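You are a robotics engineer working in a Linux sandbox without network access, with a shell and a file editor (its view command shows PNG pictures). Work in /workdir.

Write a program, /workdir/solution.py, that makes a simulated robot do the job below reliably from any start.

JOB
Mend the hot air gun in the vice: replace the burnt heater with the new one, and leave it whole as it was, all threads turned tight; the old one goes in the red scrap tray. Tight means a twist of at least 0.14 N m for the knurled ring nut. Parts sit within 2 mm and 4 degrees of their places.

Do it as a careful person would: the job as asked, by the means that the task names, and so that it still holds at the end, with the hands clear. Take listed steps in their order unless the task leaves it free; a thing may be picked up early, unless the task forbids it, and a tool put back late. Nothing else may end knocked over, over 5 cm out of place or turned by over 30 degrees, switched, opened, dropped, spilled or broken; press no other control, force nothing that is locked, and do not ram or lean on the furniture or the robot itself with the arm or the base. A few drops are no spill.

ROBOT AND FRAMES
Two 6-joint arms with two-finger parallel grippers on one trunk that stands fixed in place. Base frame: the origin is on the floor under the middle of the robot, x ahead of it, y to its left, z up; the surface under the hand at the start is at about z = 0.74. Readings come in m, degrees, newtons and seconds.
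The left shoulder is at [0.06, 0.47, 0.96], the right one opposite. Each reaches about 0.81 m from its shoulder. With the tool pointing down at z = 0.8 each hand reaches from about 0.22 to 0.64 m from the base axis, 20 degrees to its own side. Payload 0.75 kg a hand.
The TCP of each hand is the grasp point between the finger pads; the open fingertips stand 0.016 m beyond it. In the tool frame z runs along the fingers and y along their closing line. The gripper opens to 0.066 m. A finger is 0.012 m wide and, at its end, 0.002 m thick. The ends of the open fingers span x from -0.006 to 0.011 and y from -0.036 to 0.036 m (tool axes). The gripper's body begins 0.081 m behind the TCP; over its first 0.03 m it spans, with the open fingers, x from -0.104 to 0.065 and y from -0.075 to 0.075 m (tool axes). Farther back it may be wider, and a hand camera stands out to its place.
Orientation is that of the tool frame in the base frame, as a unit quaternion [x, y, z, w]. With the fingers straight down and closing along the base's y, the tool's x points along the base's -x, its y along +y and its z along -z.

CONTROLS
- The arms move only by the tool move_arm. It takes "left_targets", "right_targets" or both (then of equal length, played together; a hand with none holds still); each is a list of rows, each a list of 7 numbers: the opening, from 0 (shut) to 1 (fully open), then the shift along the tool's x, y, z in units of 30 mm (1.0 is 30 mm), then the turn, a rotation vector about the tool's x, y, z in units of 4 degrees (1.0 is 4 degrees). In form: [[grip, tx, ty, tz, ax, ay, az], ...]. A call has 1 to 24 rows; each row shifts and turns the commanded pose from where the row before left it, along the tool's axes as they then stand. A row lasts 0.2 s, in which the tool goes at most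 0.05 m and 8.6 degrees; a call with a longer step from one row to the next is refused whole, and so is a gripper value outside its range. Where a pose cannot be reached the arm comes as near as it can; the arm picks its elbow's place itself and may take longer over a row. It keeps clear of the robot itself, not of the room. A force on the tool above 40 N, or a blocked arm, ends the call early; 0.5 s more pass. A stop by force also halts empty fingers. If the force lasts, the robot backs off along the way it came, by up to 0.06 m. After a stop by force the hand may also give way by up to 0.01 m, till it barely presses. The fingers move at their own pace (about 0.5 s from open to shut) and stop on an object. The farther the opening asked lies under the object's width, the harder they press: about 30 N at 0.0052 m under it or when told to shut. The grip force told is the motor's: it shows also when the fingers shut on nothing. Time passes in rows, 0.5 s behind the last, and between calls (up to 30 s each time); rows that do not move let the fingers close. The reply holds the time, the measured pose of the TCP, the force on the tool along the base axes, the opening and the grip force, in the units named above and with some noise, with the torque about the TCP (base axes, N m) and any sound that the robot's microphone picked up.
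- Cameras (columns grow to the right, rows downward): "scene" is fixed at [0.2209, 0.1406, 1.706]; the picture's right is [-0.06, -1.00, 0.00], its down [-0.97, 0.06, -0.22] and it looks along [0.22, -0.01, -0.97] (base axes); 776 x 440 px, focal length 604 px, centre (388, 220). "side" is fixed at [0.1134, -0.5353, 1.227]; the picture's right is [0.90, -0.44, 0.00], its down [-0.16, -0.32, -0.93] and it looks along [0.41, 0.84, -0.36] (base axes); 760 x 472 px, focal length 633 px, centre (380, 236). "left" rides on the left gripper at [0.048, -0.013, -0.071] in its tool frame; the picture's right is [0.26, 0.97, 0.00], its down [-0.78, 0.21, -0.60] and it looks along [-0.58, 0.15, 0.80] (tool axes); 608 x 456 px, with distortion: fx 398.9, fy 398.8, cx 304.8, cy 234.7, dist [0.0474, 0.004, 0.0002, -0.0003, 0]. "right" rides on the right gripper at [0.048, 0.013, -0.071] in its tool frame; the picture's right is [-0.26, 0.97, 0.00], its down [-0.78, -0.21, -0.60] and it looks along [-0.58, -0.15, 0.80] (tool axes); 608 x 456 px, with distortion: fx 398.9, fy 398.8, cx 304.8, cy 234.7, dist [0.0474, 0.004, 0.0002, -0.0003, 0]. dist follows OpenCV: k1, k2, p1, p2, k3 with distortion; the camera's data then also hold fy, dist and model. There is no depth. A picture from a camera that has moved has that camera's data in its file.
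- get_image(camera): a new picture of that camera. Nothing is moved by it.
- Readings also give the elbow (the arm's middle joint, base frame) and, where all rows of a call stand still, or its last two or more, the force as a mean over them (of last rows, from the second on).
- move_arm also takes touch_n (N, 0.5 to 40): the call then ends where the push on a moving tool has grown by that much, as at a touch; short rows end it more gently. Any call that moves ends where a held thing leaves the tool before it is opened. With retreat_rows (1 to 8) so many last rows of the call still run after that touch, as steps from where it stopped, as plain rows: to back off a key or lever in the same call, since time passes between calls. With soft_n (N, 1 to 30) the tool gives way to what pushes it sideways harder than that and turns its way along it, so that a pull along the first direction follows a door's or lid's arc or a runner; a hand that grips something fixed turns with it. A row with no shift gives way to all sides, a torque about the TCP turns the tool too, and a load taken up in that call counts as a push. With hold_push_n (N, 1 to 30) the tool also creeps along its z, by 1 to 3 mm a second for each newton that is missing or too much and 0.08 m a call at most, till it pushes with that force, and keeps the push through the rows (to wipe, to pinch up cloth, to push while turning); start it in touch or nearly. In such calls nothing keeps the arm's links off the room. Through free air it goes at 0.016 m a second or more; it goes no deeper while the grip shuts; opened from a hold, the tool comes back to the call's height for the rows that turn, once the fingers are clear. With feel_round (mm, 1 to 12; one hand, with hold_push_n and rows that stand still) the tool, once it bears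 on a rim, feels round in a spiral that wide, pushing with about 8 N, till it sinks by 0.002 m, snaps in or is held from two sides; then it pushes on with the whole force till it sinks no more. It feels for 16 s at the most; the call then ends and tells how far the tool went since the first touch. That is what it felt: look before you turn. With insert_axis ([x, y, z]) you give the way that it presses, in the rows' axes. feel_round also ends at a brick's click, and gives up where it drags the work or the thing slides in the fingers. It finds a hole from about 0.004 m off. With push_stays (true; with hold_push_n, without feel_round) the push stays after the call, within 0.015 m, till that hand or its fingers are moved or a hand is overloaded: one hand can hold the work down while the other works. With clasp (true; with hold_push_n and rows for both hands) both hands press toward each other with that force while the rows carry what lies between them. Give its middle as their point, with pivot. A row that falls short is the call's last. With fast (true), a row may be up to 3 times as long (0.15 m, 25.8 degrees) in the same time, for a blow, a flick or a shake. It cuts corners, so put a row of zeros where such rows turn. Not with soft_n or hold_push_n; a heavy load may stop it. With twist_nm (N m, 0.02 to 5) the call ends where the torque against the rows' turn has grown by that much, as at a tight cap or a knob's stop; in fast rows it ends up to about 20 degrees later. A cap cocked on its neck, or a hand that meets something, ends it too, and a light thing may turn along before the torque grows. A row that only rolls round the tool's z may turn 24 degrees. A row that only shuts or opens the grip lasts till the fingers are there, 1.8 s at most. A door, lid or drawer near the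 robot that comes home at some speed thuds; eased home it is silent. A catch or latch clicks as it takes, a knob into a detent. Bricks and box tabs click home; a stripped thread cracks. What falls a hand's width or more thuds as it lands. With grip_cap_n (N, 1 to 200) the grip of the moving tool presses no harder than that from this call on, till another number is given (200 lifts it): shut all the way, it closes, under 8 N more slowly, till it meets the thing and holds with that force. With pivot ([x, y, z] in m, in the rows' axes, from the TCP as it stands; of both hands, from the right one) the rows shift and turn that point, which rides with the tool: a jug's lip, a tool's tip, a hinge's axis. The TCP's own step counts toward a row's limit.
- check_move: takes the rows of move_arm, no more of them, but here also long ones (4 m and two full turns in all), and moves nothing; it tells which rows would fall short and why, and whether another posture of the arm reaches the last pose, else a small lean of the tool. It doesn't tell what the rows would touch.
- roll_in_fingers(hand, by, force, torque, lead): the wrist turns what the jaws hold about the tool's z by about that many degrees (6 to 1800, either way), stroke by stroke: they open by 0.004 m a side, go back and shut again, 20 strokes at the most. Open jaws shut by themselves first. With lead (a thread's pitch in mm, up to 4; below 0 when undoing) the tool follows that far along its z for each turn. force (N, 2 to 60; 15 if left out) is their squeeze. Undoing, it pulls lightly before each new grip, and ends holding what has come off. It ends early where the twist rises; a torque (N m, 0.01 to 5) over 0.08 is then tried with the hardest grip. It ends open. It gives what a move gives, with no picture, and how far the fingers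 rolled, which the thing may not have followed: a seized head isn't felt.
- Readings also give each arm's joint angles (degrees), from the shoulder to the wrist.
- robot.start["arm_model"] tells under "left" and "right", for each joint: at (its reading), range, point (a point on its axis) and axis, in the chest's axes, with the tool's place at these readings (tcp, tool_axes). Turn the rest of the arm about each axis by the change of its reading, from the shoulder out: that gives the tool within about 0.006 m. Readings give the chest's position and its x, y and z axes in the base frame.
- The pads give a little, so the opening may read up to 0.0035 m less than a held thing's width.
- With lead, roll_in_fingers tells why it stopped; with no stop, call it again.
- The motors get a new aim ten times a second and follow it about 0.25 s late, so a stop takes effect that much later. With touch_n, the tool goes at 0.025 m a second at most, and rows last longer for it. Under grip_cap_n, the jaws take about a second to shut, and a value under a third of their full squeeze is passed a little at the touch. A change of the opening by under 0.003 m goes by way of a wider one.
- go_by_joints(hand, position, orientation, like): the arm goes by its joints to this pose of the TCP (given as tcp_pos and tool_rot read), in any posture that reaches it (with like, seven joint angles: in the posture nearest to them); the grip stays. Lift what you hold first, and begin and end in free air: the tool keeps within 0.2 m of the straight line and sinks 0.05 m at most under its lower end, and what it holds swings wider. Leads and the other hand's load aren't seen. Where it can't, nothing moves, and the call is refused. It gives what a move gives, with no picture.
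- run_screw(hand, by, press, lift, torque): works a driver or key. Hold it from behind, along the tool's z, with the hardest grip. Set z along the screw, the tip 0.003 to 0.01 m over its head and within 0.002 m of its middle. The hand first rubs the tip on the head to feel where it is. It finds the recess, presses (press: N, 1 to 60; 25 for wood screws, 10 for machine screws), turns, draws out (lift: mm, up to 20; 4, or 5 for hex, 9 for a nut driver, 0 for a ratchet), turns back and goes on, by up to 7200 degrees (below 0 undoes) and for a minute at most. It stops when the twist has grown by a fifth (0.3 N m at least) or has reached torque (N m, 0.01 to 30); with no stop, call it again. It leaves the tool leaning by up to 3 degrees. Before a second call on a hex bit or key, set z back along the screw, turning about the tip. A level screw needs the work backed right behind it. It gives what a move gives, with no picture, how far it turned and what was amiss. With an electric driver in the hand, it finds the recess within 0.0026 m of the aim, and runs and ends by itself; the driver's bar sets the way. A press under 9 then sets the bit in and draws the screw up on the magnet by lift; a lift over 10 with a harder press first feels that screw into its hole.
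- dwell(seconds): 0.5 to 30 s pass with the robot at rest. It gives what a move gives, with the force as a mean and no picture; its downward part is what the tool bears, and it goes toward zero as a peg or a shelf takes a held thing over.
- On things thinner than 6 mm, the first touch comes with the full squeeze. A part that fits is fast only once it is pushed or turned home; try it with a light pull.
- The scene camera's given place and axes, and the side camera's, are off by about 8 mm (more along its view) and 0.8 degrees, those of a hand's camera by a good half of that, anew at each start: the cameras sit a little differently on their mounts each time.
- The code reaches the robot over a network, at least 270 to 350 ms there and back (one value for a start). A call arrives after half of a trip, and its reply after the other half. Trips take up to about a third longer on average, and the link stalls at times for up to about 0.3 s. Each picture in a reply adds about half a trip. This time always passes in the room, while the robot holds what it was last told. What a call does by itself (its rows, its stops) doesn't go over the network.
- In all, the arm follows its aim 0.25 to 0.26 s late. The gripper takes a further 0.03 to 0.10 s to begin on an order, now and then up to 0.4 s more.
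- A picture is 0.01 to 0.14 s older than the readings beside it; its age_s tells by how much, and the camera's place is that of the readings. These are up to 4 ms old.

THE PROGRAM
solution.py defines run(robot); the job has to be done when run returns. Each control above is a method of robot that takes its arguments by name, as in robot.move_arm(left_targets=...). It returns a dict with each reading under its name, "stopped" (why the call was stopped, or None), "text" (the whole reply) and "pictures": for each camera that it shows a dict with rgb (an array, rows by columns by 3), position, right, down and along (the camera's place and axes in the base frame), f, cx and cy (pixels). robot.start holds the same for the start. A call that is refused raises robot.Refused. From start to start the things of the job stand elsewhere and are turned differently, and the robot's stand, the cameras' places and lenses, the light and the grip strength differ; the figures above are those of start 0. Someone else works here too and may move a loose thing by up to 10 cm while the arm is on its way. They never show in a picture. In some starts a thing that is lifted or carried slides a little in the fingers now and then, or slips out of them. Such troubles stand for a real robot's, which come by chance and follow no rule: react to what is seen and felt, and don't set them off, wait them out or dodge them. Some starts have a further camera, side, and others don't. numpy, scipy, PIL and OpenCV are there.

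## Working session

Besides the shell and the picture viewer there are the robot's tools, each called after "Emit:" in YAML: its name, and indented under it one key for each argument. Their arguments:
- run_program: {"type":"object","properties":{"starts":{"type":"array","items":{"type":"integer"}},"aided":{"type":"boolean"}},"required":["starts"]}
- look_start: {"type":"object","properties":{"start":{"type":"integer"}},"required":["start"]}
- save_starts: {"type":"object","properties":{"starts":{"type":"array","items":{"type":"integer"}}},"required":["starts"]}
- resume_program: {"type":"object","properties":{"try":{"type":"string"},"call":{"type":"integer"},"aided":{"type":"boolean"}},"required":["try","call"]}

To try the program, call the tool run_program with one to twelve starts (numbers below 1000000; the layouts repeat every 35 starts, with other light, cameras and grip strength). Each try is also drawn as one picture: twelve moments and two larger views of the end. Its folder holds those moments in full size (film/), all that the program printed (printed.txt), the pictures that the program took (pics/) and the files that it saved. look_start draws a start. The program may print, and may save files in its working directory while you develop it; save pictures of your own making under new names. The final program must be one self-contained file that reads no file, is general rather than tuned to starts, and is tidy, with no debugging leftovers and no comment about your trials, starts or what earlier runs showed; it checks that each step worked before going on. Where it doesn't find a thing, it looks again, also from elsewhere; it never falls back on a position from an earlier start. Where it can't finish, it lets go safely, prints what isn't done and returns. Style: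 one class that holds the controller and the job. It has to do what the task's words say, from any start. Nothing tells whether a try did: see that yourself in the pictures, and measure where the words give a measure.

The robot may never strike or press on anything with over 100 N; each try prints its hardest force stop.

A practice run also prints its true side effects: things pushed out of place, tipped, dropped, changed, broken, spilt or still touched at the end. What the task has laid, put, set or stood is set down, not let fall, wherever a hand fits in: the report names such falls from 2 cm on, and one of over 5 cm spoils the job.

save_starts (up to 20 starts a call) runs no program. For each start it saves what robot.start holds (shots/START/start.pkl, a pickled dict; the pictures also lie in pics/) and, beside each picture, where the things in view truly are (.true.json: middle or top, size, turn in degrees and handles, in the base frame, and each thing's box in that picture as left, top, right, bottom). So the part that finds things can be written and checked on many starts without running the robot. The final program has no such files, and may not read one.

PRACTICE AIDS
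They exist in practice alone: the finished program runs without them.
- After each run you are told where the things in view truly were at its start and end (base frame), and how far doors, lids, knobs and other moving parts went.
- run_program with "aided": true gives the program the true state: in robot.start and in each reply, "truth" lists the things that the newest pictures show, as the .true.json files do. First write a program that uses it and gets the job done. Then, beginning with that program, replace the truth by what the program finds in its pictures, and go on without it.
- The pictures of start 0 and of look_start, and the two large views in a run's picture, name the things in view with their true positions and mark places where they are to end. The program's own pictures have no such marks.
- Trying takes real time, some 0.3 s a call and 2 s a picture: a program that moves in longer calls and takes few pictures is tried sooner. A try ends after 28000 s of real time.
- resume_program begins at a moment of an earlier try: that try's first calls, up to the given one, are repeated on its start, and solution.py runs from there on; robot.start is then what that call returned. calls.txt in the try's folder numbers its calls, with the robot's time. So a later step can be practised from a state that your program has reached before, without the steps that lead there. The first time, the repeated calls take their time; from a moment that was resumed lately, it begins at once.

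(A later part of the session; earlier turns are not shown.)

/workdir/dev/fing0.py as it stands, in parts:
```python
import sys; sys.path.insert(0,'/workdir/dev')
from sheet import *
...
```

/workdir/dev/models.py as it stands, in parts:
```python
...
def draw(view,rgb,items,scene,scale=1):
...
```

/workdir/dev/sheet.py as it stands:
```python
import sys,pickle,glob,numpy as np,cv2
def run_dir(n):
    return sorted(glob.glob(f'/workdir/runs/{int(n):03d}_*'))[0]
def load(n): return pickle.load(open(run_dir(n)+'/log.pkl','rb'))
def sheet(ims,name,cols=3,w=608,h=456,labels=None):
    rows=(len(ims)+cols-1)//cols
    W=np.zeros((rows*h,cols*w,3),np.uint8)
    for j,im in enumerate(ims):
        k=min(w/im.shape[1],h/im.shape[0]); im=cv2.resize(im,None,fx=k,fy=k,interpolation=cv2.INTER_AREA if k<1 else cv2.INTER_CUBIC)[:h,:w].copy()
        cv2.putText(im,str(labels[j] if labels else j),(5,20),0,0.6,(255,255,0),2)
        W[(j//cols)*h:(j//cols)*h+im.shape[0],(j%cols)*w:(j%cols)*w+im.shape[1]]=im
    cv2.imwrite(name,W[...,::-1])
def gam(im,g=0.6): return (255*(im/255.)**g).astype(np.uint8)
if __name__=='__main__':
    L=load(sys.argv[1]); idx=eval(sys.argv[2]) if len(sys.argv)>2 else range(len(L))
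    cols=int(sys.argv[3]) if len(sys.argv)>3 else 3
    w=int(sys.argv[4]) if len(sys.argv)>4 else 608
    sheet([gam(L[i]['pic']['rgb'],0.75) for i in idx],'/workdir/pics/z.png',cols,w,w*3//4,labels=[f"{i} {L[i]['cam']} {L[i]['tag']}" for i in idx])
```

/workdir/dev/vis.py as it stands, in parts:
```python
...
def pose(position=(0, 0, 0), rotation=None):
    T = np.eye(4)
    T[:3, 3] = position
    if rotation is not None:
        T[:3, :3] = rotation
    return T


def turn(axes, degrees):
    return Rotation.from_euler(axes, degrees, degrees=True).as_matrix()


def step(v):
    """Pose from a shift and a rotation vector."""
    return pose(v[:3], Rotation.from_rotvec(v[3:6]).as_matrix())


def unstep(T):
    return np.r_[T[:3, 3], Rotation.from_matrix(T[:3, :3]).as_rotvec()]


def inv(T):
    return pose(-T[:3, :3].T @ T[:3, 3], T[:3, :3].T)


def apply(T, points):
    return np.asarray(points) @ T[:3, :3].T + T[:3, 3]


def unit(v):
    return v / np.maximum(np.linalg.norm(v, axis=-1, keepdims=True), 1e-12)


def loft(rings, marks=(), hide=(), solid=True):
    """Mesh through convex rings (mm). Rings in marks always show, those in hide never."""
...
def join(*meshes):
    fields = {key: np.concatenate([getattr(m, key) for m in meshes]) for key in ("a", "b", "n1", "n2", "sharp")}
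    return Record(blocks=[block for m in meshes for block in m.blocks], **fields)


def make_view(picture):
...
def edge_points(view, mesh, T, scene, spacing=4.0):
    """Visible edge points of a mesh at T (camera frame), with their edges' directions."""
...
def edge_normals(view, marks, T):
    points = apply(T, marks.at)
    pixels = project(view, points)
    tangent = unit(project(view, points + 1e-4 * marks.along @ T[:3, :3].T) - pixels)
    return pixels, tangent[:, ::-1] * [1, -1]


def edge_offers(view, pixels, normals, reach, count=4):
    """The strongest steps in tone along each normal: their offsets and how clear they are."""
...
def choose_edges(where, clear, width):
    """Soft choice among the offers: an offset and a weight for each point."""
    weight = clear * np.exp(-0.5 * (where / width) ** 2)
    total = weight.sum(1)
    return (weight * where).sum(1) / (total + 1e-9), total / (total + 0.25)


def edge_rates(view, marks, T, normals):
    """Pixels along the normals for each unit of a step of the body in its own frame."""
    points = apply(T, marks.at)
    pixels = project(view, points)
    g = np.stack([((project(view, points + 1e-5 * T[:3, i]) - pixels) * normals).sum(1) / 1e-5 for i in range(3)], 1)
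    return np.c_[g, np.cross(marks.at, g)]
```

View /workdir/pics/z.png

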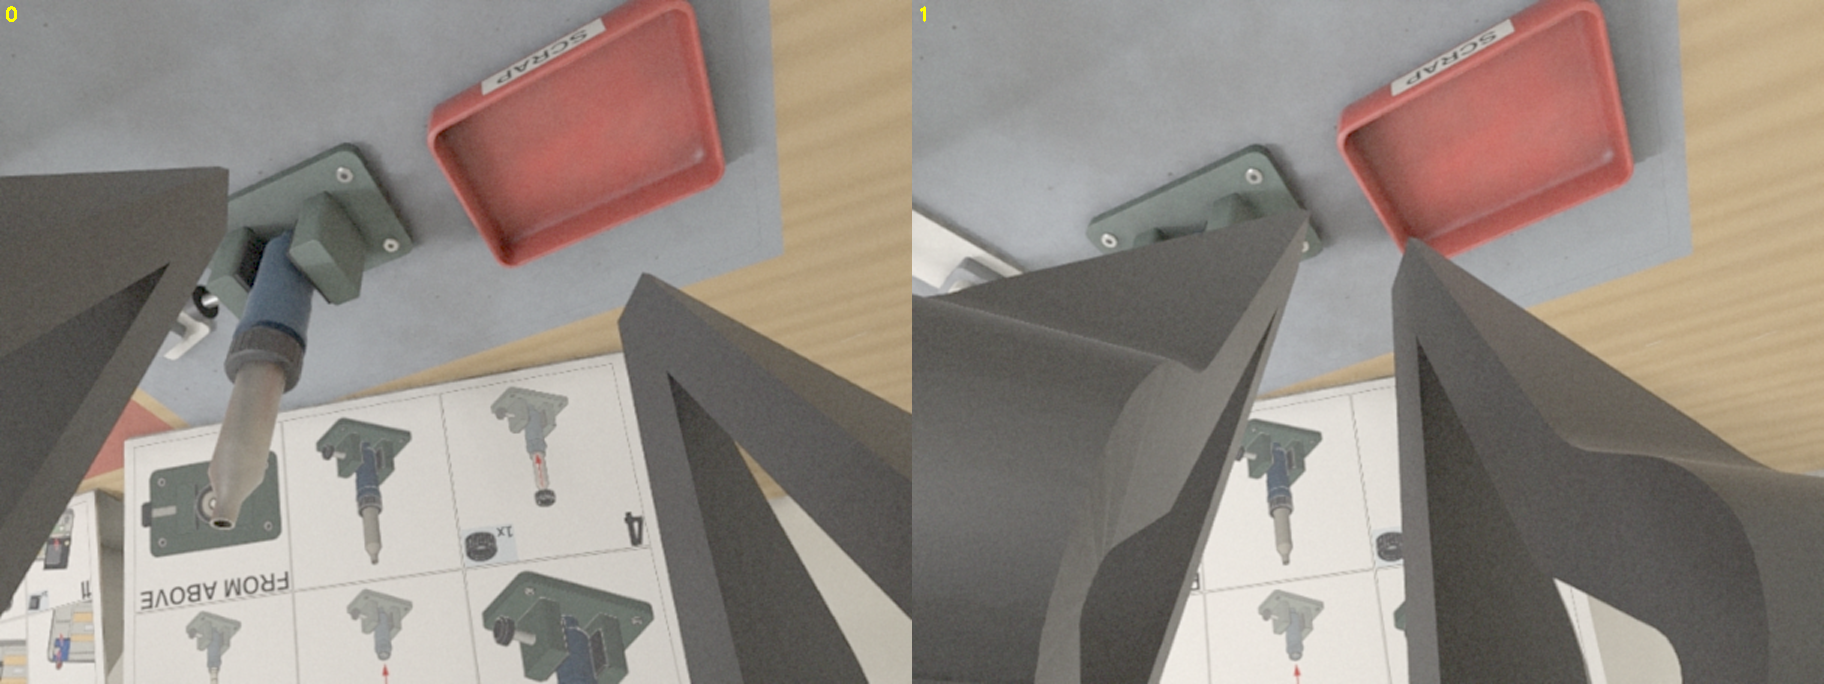

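```bash
cd /workdir; cat >> dev/vis.py <<'E'


def edge_maps(view):
    """For eight directions, how near each pixel lies to a clear edge that faces that way."""
    gx, gy = (cv2.Sobel(view.tones, cv2.CV_32F, *order, ksize=3) / 8 for order in ((1, 0), (0, 1)))
    xx, xy, yy = (gx * gx).sum(2), (gx * gy).sum(2), (gy * gy).sum(2)
    level = np.sqrt(xx + yy) / (0.02 * view.tones[..., 0] + 1.5)
    clear = level ** 3 / (1 + level ** 3)
    facing = np.arctan2(2 * xy, xx - yy)
    maps = []
    for i in range(8):
        m = clear * np.maximum(np.cos(facing - i * np.pi / 4), 0) ** 4
        maps.append(cv2.GaussianBlur(cv2.dilate(m.astype(np.float32), np.ones((3, 3))), (0, 0), 2.0)[::2, ::2])
    maps = np.array(maps)
    return maps - 0.7 * maps.mean(0)


def best_shifts(maps, pixels, normals, reach, count):
    """The shifts in the picture that lay the points best on edges, with their scores."""
    r = int(reach // 2)
    padded = np.pad(maps, ((0, 0), (r, r), (r, r)))
    bins = np.round(np.arctan2(normals[:, 1], normals[:, 0]) * 8 / np.pi).astype(int) % 8
    score = np.zeros((2 * r + 1, 2 * r + 1), np.float32)
    for (x, y), b in zip(np.round(pixels / 2).astype(int), bins):
        score += padded[b, y:y + 2 * r + 1, x:x + 2 * r + 1]
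    ys, xs = np.nonzero(score == cv2.dilate(score, np.ones((7, 7))))
    order = np.argsort(-score[ys, xs])[:count]
    return [(2.0 * np.array([xs[i] - r, ys[i] - r]), score[ys[i], xs[i]] / len(pixels)) for i in order]
E
cat > dev/ba.py <<'E'
import sys; sys.path.insert(0,'/workdir/dev')
from sheet import *
from models import *
np.set_printoptions(suppress=True,precision=2,linewidth=200)
class Var:
    def __init__(s,T,sig,T0=None): s.T=T.copy(); s.T0=(T if T0 is None else T0).copy(); s.sig=np.array(sig,float)*np.r_[[1e-3]*3,[np.pi/180]*3]
def adj(T):
    R,p=T[:3,:3],T[:3,3]; S=np.array([[0,-p[2],p[1]],[p[2],0,-p[0]],[-p[1],p[0],0]])
    return np.block([[R,S@R],[np.zeros((3,3)),R]])
def rel(o,it):  # it=(name,bodyvar,Tfix,used, [in camera-parent])
    B=it[1].T@it[2] if it[1] is not None else it[2]
    return inv(o.cam.T)@B
def bundle(obs,builders,g,free,widths,gsig=3.0,verbose=True,spacing=4):
    g0=dict(g); V=[]
    for o in obs:
        for v in [o.cam]+[it[1] for it in o.items]:
            if v is not None and v not in V: V.append(v)
    ix={id(v):len(free)+6*i for i,v in enumerate(V)}; N=len(free)+6*len(V)
    for wd in widths:
        M={k:f(g) for k,f in builders.items()}
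        dM=[{k:f({**g,p:g[p]+0.002}) for k,f in builders.items()} for p in free]
        H=np.zeros((N,N)); b=np.zeros(N); st=[]
        for o in obs:
            scene=[(M[it[0]],rel(o,it)) for it in o.items]+getattr(o,'extra',[]); o.scene=scene; o.q=[]
            for it in o.items:
                if not it[3]: continue
                T=rel(o,it); me=M[it[0]]; m=edge_points(o.view,me,T,scene,spacing)
                if len(m.at)<3: continue
                px,n=edge_normals(o.view,m,T); d,w=choose_edges(*edge_offers(o.view,px,n,int(2.5*wd+1)),wd)
                Jb=edge_rates(o.view,m,T,n); cols=[];J=[]
                for j,dm in enumerate(dM):
                    e=dm[it[0]]; dx=(e.a[m.edge]+m.share*(e.b[m.edge]-e.a[m.edge])-m.at)/0.002
                    if np.abs(dx).max()>1e-9: cols.append(j); J.append((Jb[:,:3]*dx).sum(1)[:,None])
                cols+=list(range(ix[id(o.cam)],ix[id(o.cam)]+6)); J.append(-Jb@adj(inv(T)))
                if it[1] is not None: cols+=list(range(ix[id(it[1])],ix[id(it[1])]+6)); J.append(Jb@adj(inv(it[2])))
                J=np.hstack(J); W=w/(1.0+wd)**2/2
                H[np.ix_(cols,cols)]+=J.T@(W[:,None]*J); b[cols]+=J.T@(W*d)
                st.append((len(w),w.sum(),(w*d*d).sum())); o.q.append(round(w.mean(),2))
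        for j,p in enumerate(free): H[j,j]+=gsig**-2; b[j]+=(g0[p]-g[p])*gsig**-2
        for v in V:
            i=ix[id(v)]; H[range(i,i+6),range(i,i+6)]+=v.sig**-2; b[i:i+6]+=unstep(inv(v.T)@v.T0)*v.sig**-2
        x=np.linalg.solve(H,b)
        for j,p in enumerate(free): g[p]+=x[j]
        for v in V: v.T=v.T@step(x[ix[id(v)]:ix[id(v)]+6])
        st=np.sum(st,0) if st else np.ones(3)
    if verbose:
        print('inl',st[1]/st[0],'rms',np.sqrt(st[2]/st[1]))
        C=np.sqrt(np.diag(np.linalg.inv(H))); print(' '.join(f'{p}={g[p]:.2f}({C[j]:.2f})' for j,p in enumerate(free)))
    return st[1]/st[0]
def acquire(o,builders,g,reach,mode='rot',count=4):
    M={k:f(g) for k,f in builders.items()}; B={k:(lambda g,m=m:m) for k,m in M.items()}
    scene=[(M[it[0]],rel(o,it)) for it in o.items]+getattr(o,'extra',[]); P=[];Nn=[];Z=[]
    for it in o.items:
        if it[3]:
            m=edge_points(o.view,M[it[0]],rel(o,it),scene,5); p,n=edge_normals(o.view,m,rel(o,it)); P.append(p);Nn.append(n);Z.append(apply(rel(o,it),m.at)[:,2])
    P=np.vstack(P);Nn=np.vstack(Nn); z=np.median(np.concatenate(Z)); T0=o.cam.T.copy(); best=(-1,None)
    for s,sc in best_shifts(edge_maps(o.view),P,Nn,reach,count):
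        o.cam.T=T0@(step([0,0,0,s[1]/o.view.f[0],-s[0]/o.view.f[0],0]) if mode=='rot' else pose([-s[0]/o.view.f[0]*z,-s[1]/o.view.f[0]*z,0]))
        q=bundle([o],B,g,[],[6,5,4,3,2,1.5,1,1],verbose=False,spacing=6)
        if q>best[0]: best=(q,o.cam.T.copy())
    o.cam.T=best[1]; return best[0]
def mount(side):
    s=1 if side=='left' else -1
    al=unit(np.array([-0.5772,s*0.1535,0.8022])); ri=np.array([s*0.256,0.9667,0]); ri=unit(ri-al*(al@ri))
    return pose([0.0481,-s*0.0122,-0.071],np.c_[ri,np.cross(al,ri),al])
def finger(g,p,s):
    q=lambda k:g[p+k]
    lo=[(q('X1'),q('Y1')),(q('X1o'),q('Yo')),(q('X0'),q('Yo')),(q('X0'),q('Y0'))]; hi=[(q('x1'),q('y')),(q('x1'),q('yo')),(q('x0'),q('yo')),(q('x0'),q('y'))]
    r=np.array([[(x,s*y,z) for x,y in ring] for ring,z in((lo,-14),(hi,q('z')))])
    m=loft(r if s>0 else r[:,::-1],hide=(0,)); m.sharp[:]=False; return m
F0={p+k:v for p in 'AB' for k,v in dict(X1=14,X1o=14,X0=-15,Y1=0,Y0=0,Yo=14,x1=6,x0=-4,y=0,yo=1.5,z=16).items()}
FB={'A':lambda g:finger(g,'A',-1),'B':lambda g:finger(g,'B',1)}
def fitems(gap,use=True): return [('A',None,pose([0,-gap/2,0]),use),('B',None,pose([0,gap/2,0]),use)]
E
cat > dev/fing1.py <<'E'
from ba import *
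L=load(4); g=dict(F0)
cam=Var(mount('left'),[3,3,3,.3,.3,.3])
obs=[Record(view=make_view(L[i]['pic']),rgb=L[i]['pic']['rgb'],cam=cam,items=fitems(L[i]['last']['left_finger_gap'])) for i in (13,14,15,16,0,8)]
free=[k for k in g if k[1:] not in('z','y','Y1')]
bundle(obs,FB,g,free,[16,16,12,12,8,8,6,4,3,2,2,1.5,1,1],gsig=5)
print(unstep(inv(cam.T0)@cam.T)*[1e3,1e3,1e3,57,57,57]); pickle.dump((g,cam.T),open('/workdir/dev/f1.pkl','wb'))
sheet([draw(o.view,o.rgb,o.scene,o.scene) for o in obs[:4:1]][:3],'/workdir/pics/z.png',3)
E
cd dev; time python3 fing1.py
```

```text
inl 0.7135329725771785 rms 0.41357100998076723
AX1=13.31(4.57) AX1o=14.89(1.62) AX0=-20.19(2.53) AY0=1.66(0.68) AYo=14.37(1.22) Ax1=8.75(1.56) Ax0=-9.14(1.69) Ayo=1.69(0.60) BX1=14.00(5.00) BX1o=14.77(1.67) BX0=-12.14(1.73) BY0=3.31(0.47) BYo=15.15(2.14) Bx1=8.62(1.56) Bx0=-1.36(1.56) Byo=1.60(0.84)
[ 3.18  1.09  0.9  -0.02  0.02 -0.01]
real	0m1.024s
user	0m1.053s
sys	0m0.136s
```

View /workdir/pics/z.png

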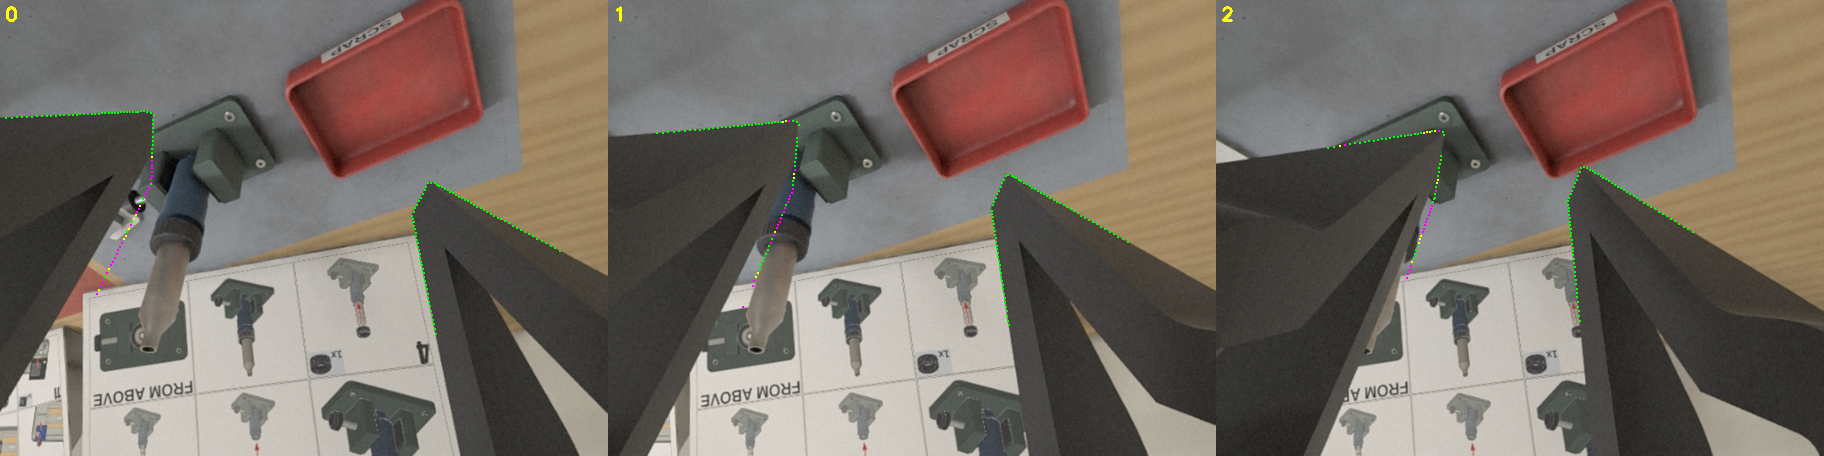

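```bash
cd /workdir/dev; cat > fing2.py <<'E'
from ba import *
L=load(4); g,T=pickle.load(open('f1.pkl','rb'))
for k in list(g):
    if k[0]=='A': g[k]=g['B'+k[1:]]
cam=Var(T,[3,3,3,.3,.3,.3],mount('left'))
obs=[Record(view=make_view(L[i]['pic']),rgb=L[i]['pic']['rgb'],cam=cam,items=fitems(L[i]['last']['left_finger_gap'])) for i in (13,14,15,16,0,8)]
free=[k for k in g if k[1:] not in('z','y','Y1','X1')]
bundle(obs,FB,g,free,[4,3,2,2,1.5,1,1],gsig=5)
cams={'left':[],'right':[]}
for i in range(35):
    s=pickle.load(open(f'../shots/{i}/start.pkl','rb'))
    for h in cams:
        T0=mount(h); 
        o=Record(view=make_view(s['pictures'][h]),rgb=s['pictures'][h]['rgb'],cam=Var(pose([.002,0,0])@T0,[3,3,3,.3,.3,.3],T0),items=fitems(s[h+'_finger_gap']))
        q=acquire(o,FB,g,50,'shift'); 
        if q>0.55: obs.append(o); cams[h].append(o.cam)
        else: print(i,h,q)
for k in range(4): bundle(obs,FB,g,free,[2,1.5,1,1,1],gsig=5,verbose=k==3)
for h in cams:
    E=np.array([np.r_[(c.T[:3,3]-c.T0[:3,3])*1e3,unstep(inv(c.T0)@c.T)[3:]*57.3] for c in cams[h]]); print(h,len(E),E.mean(0),E.std(0),abs(E).max(0))
print((cam.T-cam.T0)[:3,3]*1e3)
pickle.dump((g,cam.T,[o.cam.T for o in obs[6:8]]),open('f2.pkl','wb'))
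sheet([draw(o.view,o.rgb,o.scene,o.scene) for o in [obs[2],obs[7],obs[14]]],'/workdir/pics/z.png',3)
E
time python3 fing2.py
```

```text
inl 0.8311839789657164 rms 0.2427728205994497
AX1o=14.92(1.62) AX0=-10.49(1.98) AY0=2.25(0.58) AYo=14.50(1.23) Ax1=8.83(1.55) Ax0=-1.24(1.58) Ayo=1.69(0.59) BX1o=14.75(1.67) BX0=-12.04(1.72) BY0=3.23(0.47) BYo=15.31(2.17) Bx1=8.68(1.55) Bx0=-1.37(1.55) Byo=1.53(0.92)
23 right 0.4509903484227241
28 left 0.5109925496626433
29 left 0.5110557877503384
inl 0.8048189016339138 rms 0.32335420277973204
AX1o=15.23(0.39) AX0=-11.23(0.46) AY0=2.70(0.16) AYo=14.30(0.50) Ax1=9.02(0.37) Ax0=-0.94(0.37) Ayo=1.79(0.21) BX1o=15.06(0.42) BX0=-11.45(0.44) BY0=2.86(0.13) BYo=14.86(0.70) Bx1=9.01(0.37) Bx0=-1.02(0.37) Byo=1.81(0.22)
left 33 [ 0.76 -0.83 -1.02  0.01 -0.01 -0.03] [2.53 3.07 3.48 0.1  0.07 0.29] [6.85 9.96 8.24 0.26 0.14 0.68]
right 34 [-0.7   0.94 -0.33 -0.    0.01  0.04] [2.6  2.98 3.01 0.09 0.08 0.25] [5.71 7.25 7.9  0.22 0.17 0.76]
[-0.49  2.98  0.04]
real	0m13.968s
user	0m12.781s
sys	0m1.219s
```

View /workdir/pics/z.png

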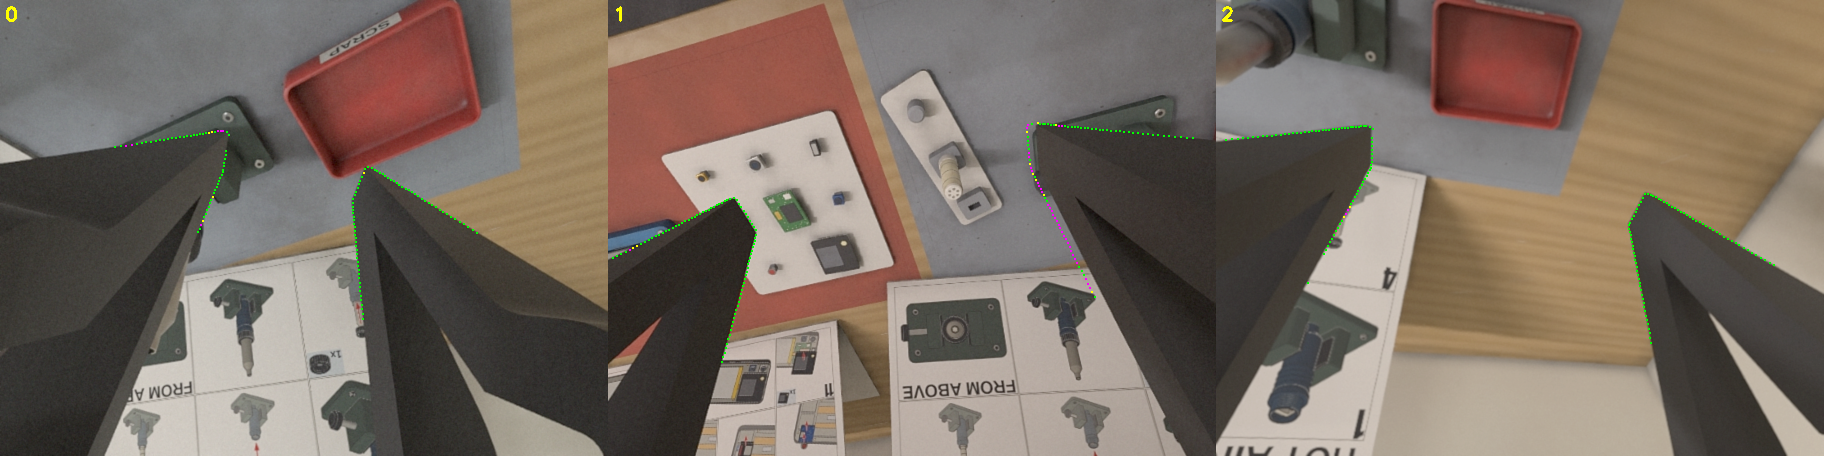

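```bash
cd /workdir/dev; cat >> ba.py <<'E'
def fblock(s):
    r=np.array([[(x1,s*y0,z),(x1,s*y1,z),(x0,s*y1,z),(x0,s*y0,z)] for z,x0,x1,y0,y1 in((-62,-30,40,5,38),(-28,-18.5,20,2.3,23),(17.5,-2.5,10.5,-1.2,3.3))],float)
    return loft(r if s>0 else r[:,::-1])
FBL={-1:fblock(-1),1:fblock(1)}
def fscene(M,gap): return [(FBL[s],inv(M)@pose([0,s*gap/2,0])) for s in(-1,1)]
E
cat > geo1.py <<'E'
from ba import *
gF,ML,(ML2,MR)=pickle.load(open('f2.pkl','rb'))
# right mount from clean pictures
L4=load(4); cam=Var(MR,[3,3,3,.3,.3,.3],mount('right'))
ob=[Record(view=make_view(L4[i]['pic']),cam=cam,items=fitems(0.0659)) for i in (19,20,21,22)]
bundle(ob,FB,gF,[],[6,6,4,4,3,2,2,1.5,1,1]); MR=cam.T; print((MR-mount('right'))[:3,3]*1e3)
MM={'left':ML,'right':MR}
B=dict(vice=vice,socket=socket,nut=nut,tube=tube,heater=heater,stand=stand)
g={**G0,**H0}
V=pose([0.455,0.105,0.74]); S=Var(pose([0.421,-0.043,0.74],turn('z',16)),[.3,.3,.01,.01,.01,.3]); Hh=Var(pose([0.421,-0.043,0.7485],turn('z',16)),[.3,.3,.3,.1,.1,1])
Hb=Var(pose([0.455,0.105,0.839]),[.3,.3,.3,.3,.3,1]); Tt=Var(V,[.2,.2,.01,.1,.1,.01])
obs=[]
def add(n,i,parts,st=True):
    l=load(n)[i]; h=l['cam']; v=make_view(l['pic'])
    T=v.told@inv(mount(h))@MM[h]
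    items=[('vice',None,V,True)]
    if 'w' in parts: items+=[('nut',None,V,True),('tube',Tt,np.eye(4),True)]
    if 's' in parts: items+=[('socket',None,V,True)]
    if 'b' in parts: items+=[('heater',Hb,np.eye(4),True)]
    items+=[('stand',S,np.eye(4),True),('heater',Hh,np.eye(4),True)]
    o=Record(view=v,rgb=l['pic']['rgb'],cam=Var(T,[8,8,8,4,4,4]),items=items,extra=fscene(MM[h],l['last'][h+'_finger_gap']),h=h,l=l,name=f'{n}.{i}')
    q=acquire(o,B,g,50); obs.append(o)
    print(o.name,h,round(q,2),unstep(inv(MM[h]@inv(MM[h]))@inv(o.cam.T0@inv(MM[h]))@o.cam.T@inv(MM[h]))*[1e3,1e3,1e3,57.3,57.3,57.3])
for i in [0,1,2,3,4,5,6,8,9,11,12,13,18,19,20,21,22,23,24]: add(4,i,'w')
add(5,0,'w'); add(8,11,'b'); add(8,12,'b'); add(8,9,'b')
for i in (6,7,8,9): add(9,i,'s')
pickle.dump((obs,S,Hh,Hb,Tt,MM),open('obs1.pkl','wb'))
sheet([draw(o.view,o.rgb,o.scene[:len(o.items)],o.scene) for o in [obs[k] for k in (0,3,8,9,12,14,16,20,22,23,25,26)]],'/workdir/pics/z.png',4,480,360)
E
time python3 geo1.py
```

```text
inl 0.8333089384829804 rms 0.17002015685684116

[-3.79  5.02 10.39]
4.0 left 0.64 [-1.19  3.49 -0.39 -5.16 -0.37 -0.08]
4.1 left 0.61 [-0.22  2.08 -1.72 -5.01 -0.68 -0.36]
4.2 left 0.5 [-2.51  3.32 -0.95 -3.81  0.05 -1.61]
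4.3 left 0.39 [-2.06  4.04  0.94 -2.07  0.15 -1.27]
4.4 left 0.39 [-0.98  1.46 -1.92 -1.93 -0.99 -1.  ]
4.5 left 0.44 [-0.24  3.42  1.86 -2.92  1.6  -0.39]
4.6 left 0.41 [-3.81  2.04 -1.47 -1.78 -1.42 -0.9 ]
4.8 left 0.59 [-1.29  2.37  0.04 -4.78 -0.74  0.24]
4.9 left 0.4 [-1.24  4.1   0.14 -1.97 -1.46  1.54]
4.11 left 0.51 [-1.58 -1.94 -2.37 -0.02 -2.91  3.21]
4.12 left 0.54 [ 2.46 -1.7   1.58 -2.98  0.75  1.43]
4.13 left 0.64 [-0.29  3.72  1.42 -4.29 -0.04  1.1 ]
4.18 right 0.69 [-2.86  5.03 -2.48  0.03 -1.45  0.97]
4.19 right 0.64 [-2.14  4.08 -2.44 -0.39 -1.5   0.81]
4.20 right 0.53 [-1.76  3.37 -1.79 -1.28 -2.16  0.8 ]
4.21 right 0.59 [-2.67  4.18 -2.62 -0.54 -1.54  0.95]
4.22 right 0.67 [ 0.83  6.16 -3.22 -1.37 -0.9   1.07]
4.23 right 0.62 [-3.08  1.13 -0.7   1.34 -1.72  0.88]
4.24 right 0.68 [-4.57  4.13 -2.1  -0.14 -1.13  0.77]
5.0 left 0.4 [-0.83  0.18 -3.49 -1.74 -0.77 -1.02]
8.11 left 0.62 [ 0.2   1.25 -2.41 -5.35 -0.81  0.05]
8.12 left 0.51 [-4.59  0.83 -1.7  -2.99 -1.75 -1.14]
8.9 right 0.53 [-1.02  0.42 -4.17  1.9  -0.5   1.04]
9.6 left 0.58 [-1.84 -0.47 -0.38 -2.99 -2.82 -0.29]
9.7 left 0.43 [-1.53  0.47 -1.06 -2.24 -1.79 -1.29]
9.8 left 0.52 [-2.13  0.47 -0.84 -4.44  0.88 -0.35]
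9.9 left 0.5 [-0.95 -2.51  3.27 -2.73 -1.68  2.46]
real	0m14.327s
user	0m13.621s
sys	0m0.766s
```

View /workdir/pics/z.png

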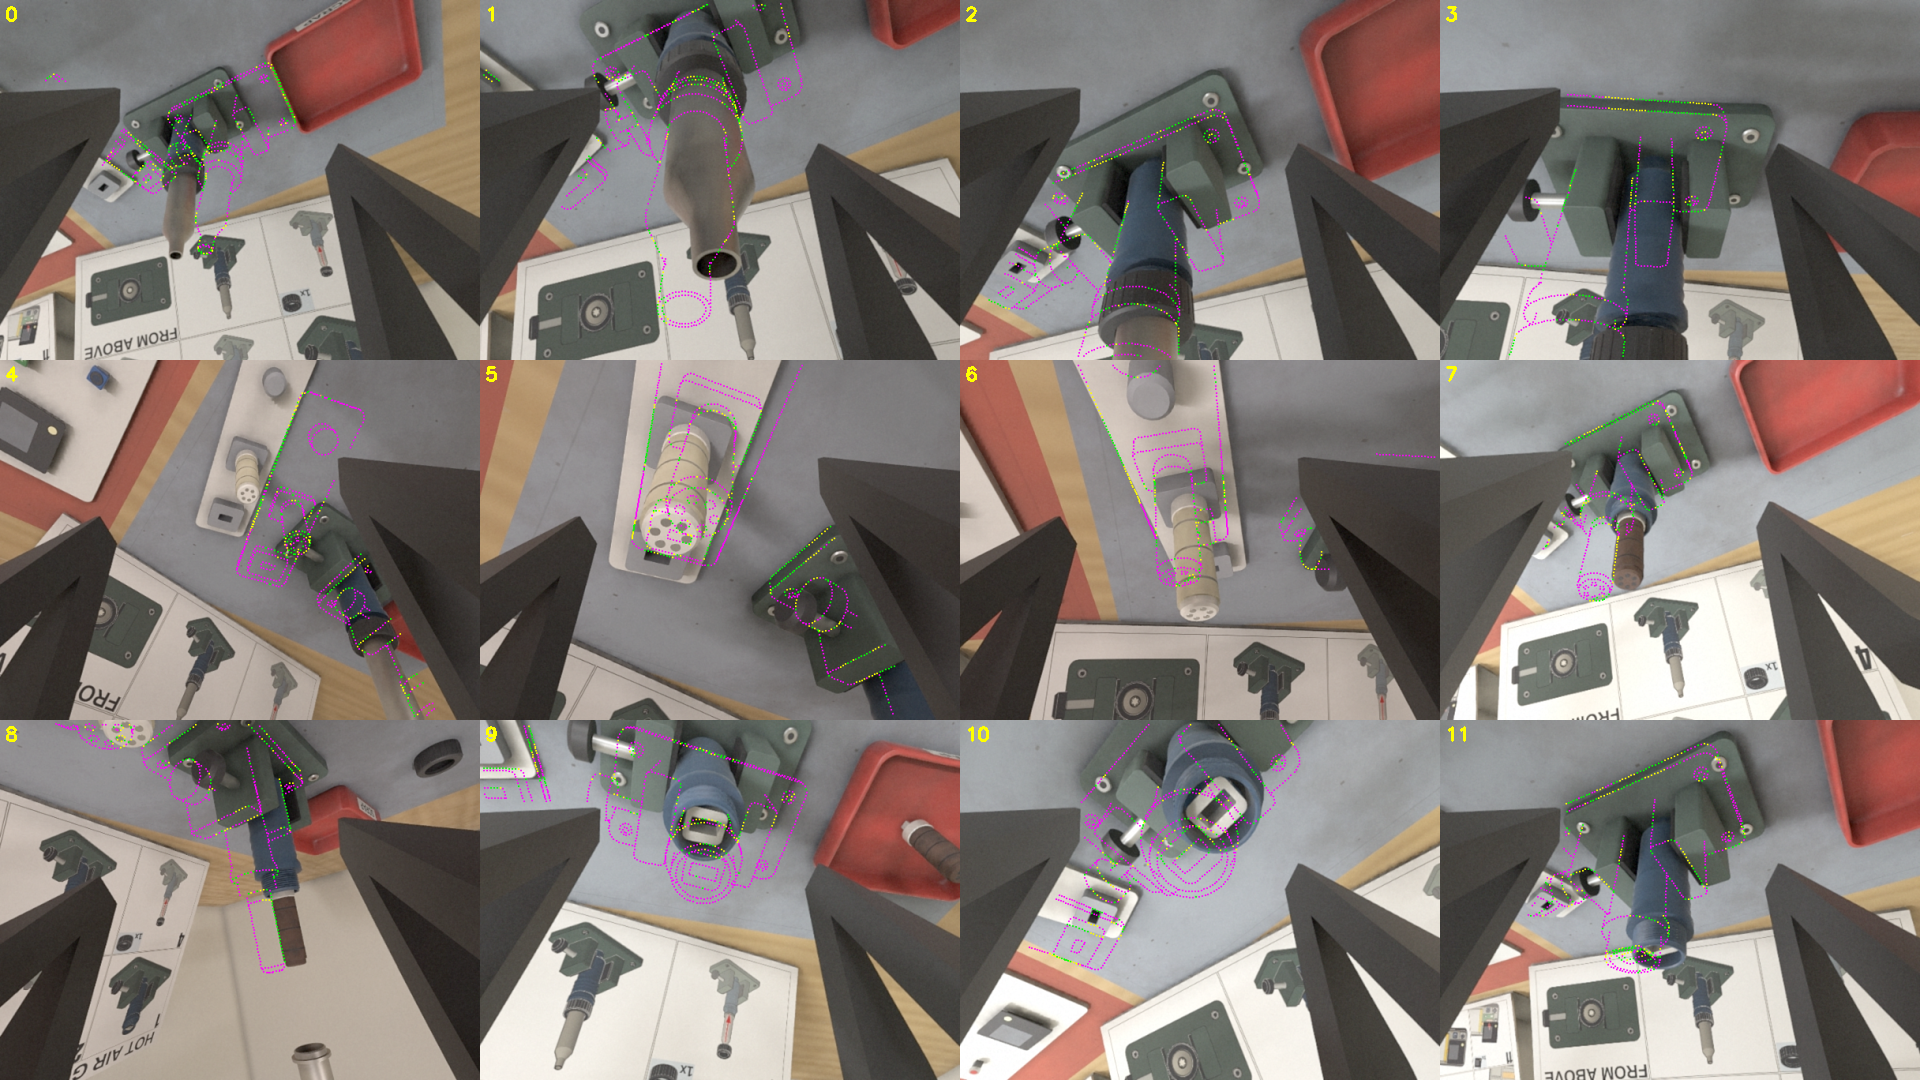

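```bash
cd /workdir/dev; python3 - <<'E'
s=open('ba.py').read()
s=s.replace("best=(-1,None)\n","best=(-1,None)\n    keep=o.items; o.items=[(it[0],None,it[1].T@it[2] if it[1] is not None else it[2],it[3]) for it in keep]\n")
s=s.replace("o.cam.T=best[1]; return","o.cam.T=best[1]; bundle([o],B,g,[],[1],verbose=False); o.items=keep; return")
s+='''
def err(o,MM):
    Mi=inv(MM[o.h]); A=o.cam.T0@Mi; Bm=o.cam.T@Mi
    return np.r_[(Bm[:3,3]-A[:3,3])*1e3,Rotation.from_matrix(Bm[:3,:3]@A[:3,:3].T).as_rotvec(degrees=True)]
'''
open('ba.py','w').write(s)
s=open('geo1.py').read()
s=s.replace("    print(o.name,h,round(q,2),","    #print(o.name,h,round(q,2),")
s=s.replace("pickle.dump((obs,","""for k in range(2):
    bundle(obs,B,g,[k for k in g if k not in('t3','ur','u1','fr','f0','f1','px','py','cz','wr','ax','ay','e0','h0')],[4,3,3,2,2,1.5,1,1],verbose=k)
    if k==0:
        for o in obs: o.cam.T=o.cam.T0.copy(); acquire(o,B,g,50)
for o in obs: print(o.name,o.h,o.q,err(o,MM),o.l['last'][o.h+'_joint angles'])
pickle.dump(g,open('g1.pkl','wb'))
pickle.dump((obs,""")
open('geo1.py','w').write(s)
E
time python3 geo1.py | sed 's/np.float64//g'
```

```text
inl 0.8333089384829804 rms 0.17002015685684116

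[-3.79  5.02 10.39]
inl 0.6616631832052718 rms 0.7104079892354909
bx=38.14(0.07) by0=-62.58(0.15) by1=61.74(0.15) bz=9.53(0.14) br=8.05(0.33) sx=26.08(0.11) sy0=-50.52(0.18) sy1=49.39(0.18) sr=2.28(0.10) sh=2.54(0.24) si=2.02(0.11) sz=2.59(0.25) jx=22.10(0.08) ja0=18.12(0.09) ja1=36.05(0.10) jb0=-37.41(0.10) jb1=-19.41(0.10) jz=55.66(0.12) jr=3.13(0.25) kz=36.51(0.16) kr=10.76(0.08) k0=55.99(0.17) k1=69.04(0.17) rr=3.57(0.11) hr=16.94(0.12) hr0=15.24(0.15) cr=18.11(0.05) c0=96.03(0.31) c1=97.18(0.14) nr=13.65(0.06) n1=111.92(0.23) ni=11.66(0.06) skz=106.75(0.24) skx=7.53(0.09) sky=8.51(0.10) slx=3.22(0.09) sly=6.22(0.12) u0=102.37(0.15) ui=10.92(0.09) tr=11.03(0.06) t1=170.45(0.35) t2=183.42(0.39) zr=4.75(0.06) zi=3.83(0.10) pz=8.30(0.27) wz=17.11(0.24) er=8.53(0.05) ez=62.70(0.14) cr_=7.53(0.06) oR=4.00(0.09) orr=1.29(0.06) az=5.50(0.14) ar=5.65(0.61) qx=12.98(0.08) qy=15.04(0.07) qz=16.39(0.17) qr=3.15(0.33) q2=60.04(0.13) gx=-60.08(0.15) gr=8.04(0.06) gz=23.73(0.27)
4.0 left [(0.76), (0.67), (0.74), (0.71)] [ 2.93 -0.53  1.48  4.15 -3.39  0.4 ] [43.6, 12.0, 0.0, 85.9, 0.1, 81.9, 3.2]
4.1 left [(0.76), (0.59), (0.75), (0.59)] [ 2.24 -1.65  1.41  4.18 -3.35  0.53] [43.0, 24.9, 0.0, 71.0, 0.0, 84.3, 3.1]
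4.2 left [(0.73), (0.5), (0.18), (0.39), (0.67)] [ 2.83  0.16  0.58  3.2  -2.96  1.24] [42.8, 40.1, 0.0, 48.3, -0.2, 91.8, 2.9]
4.3 left [(0.57), (0.45), (0.23), (0.47)] [ 4.17  1.04 -0.51  2.14 -2.12 -0.01] [42.7, 41.0, 0.0, 57.9, 0.1, 81.3, 2.7]
4.4 left [(0.51), (0.49), (0.27), (0.5)] [ 1.2   0.19  2.71  1.56 -3.2  -0.34] [42.9, 42.3, 0.0, 60.7, 0.3, 77.4, 2.9]
4.5 left [(0.71), (0.5), (0.29), (0.39), (0.61)] [ 3.   -0.57 -1.6   2.37 -2.99  0.23] [42.6, 40.9, 0.0, 58.2, 0.2, 80.9, -37.5]
4.6 left [(0.63), (0.52), (0.3), (0.51)] [ 4.62  0.99  1.58  2.22 -1.24  0.13] [42.7, 40.9, 0.0, 58.2, -0.1, 80.8, 42.9]
4.8 left [(0.74), (0.6), (0.75), (0.68)] [ 2.32 -1.41  0.96  4.03 -3.35  0.06] [43.2, 23.5, 0.0, 78.5, -0.2, 78.1, 3.3]
4.9 left [(0.65), (0.44), (0.21), (0.44)] [ 1.45  0.62  0.55  2.14 -2.97 -1.79] [43.1, 30.5, 0.0, 87.4, 0.1, 62.3, 3.4]
4.11 left [(0.7), (0.72)] [ 0.64 -4.77  1.36  2.31 -2.77 -1.78] [49.8, 31.3, 0.0, 93.8, -8.7, 47.5, 44.3]
4.12 left [(0.7), (0.72), (0.28), (0.44), (0.61)] [-1.81  0.26 -1.82  1.99 -2.65 -1.09] [36.0, 24.8, 0.0, 95.0, 7.0, 53.1, -37.8]
4.13 left [(0.73), (0.65), (0.78), (0.73)] [ 2.14  0.52 -0.53  3.87 -2.81 -0.21] [37.5, -5.3, 0.0, 110.7, 1.0, 64.0, -1.9]
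4.18 right [(0.75), (0.63), (0.81), (0.81), (0.73)] [-1.16  4.5   1.46  1.36 -0.84 -0.78] [49.9, 30.4, 0.0, 67.8, -0.2, 82.2, -0.3]
4.19 right [(0.74), (0.82), (0.83), (0.74)] [-1.34  4.39  1.11  1.47 -0.83 -0.82] [49.7, 43.7, 0.0, 61.5, 0.0, 74.8, -0.3]
4.20 right [(0.73), (0.83), (0.75)] [-1.37  4.69  0.75  1.49 -0.77 -0.88] [49.9, 51.4, 0.0, 54.6, 0.0, 74.1, 0.1]
4.21 right [(0.73), (0.79), (0.75)] [-1.93  4.11  2.9   1.57 -0.78 -0.82] [49.8, 34.2, 0.0, 93.2, 0.2, 37.3, -0.5]
4.22 right [(0.74), (0.83), (0.76)] [-3.25  4.88  2.4   1.89 -0.47 -0.48] [56.0, 34.8, 0.0, 87.3, -12.5, 46.5, 43.8]
4.23 right [(0.77), (0.83), (0.77)] [-0.78  3.41  1.81  1.07 -1.04 -1.09] [42.0, 36.9, 0.0, 83.2, 14.4, 50.9, -56.4]
4.24 right [(0.72), (0.69), (0.74), (0.83), (0.74)] [-0.53  5.22  0.71  1.28 -0.83 -0.75] [49.5, 62.8, 0.0, 14.2, -0.1, 112.1, -2.3]
5.0 left [(0.54), (0.47), (0.17), (0.47)] [ 1.46 -0.53  1.19  1.77 -3.35 -0.63] [42.7, 43.3, 0.0, 62.0, -0.2, 74.7, 2.8]
8.11 left [(0.76), (0.7), (0.61)] [ 3.64 -0.8   0.88  3.81 -3.07  0.18] [43.2, 23.3, 0.0, 77.3, 0.0, 79.9, 3.2]
8.12 left [(0.72), (0.5), (0.61)] [ 4.47 -0.55  0.56  3.69 -1.91  1.04] [42.7, 40.4, 0.0, 52.6, 0.1, 87.9, 42.6]
8.9 right [(0.74), (0.77), (0.67), (0.76)] [-0.66 -1.95  3.05  0.08 -0.79 -1.74] [47.1, 23.9, 0.0, 106.0, 62.6, 14.5, -74.7]
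9.6 left [(0.63), (0.76), (0.45)] [ 2.38 -0.22  1.34  2.82 -2.56 -0.15] [43.4, 39.4, 0.0, 61.1, 0.1, 79.6, 43.2]
9.7 left [(0.65), (0.75), (0.62)] [ 1.51 -0.76 -1.48  3.51 -2.5   0.17] [39.0, 55.6, 0.0, 38.0, 6.4, 95.1, 39.3]
9.8 left [(0.61), (0.71), (0.44)] [ 1.83 -1.59  1.3   2.76 -3.22  0.15] [44.0, 44.4, 0.0, 56.6, 0.0, 79.1, -16.2]
9.9 left [(0.75), (0.67), (0.76)] [ 0.57 -4.23  0.85  2.8  -1.97 -1.52] [44.7, 19.0, 0.0, 103.1, -2.0, 42.9, 6.0]
real	0m35.151s
user	0m34.789s
sys	0m0.641s
```

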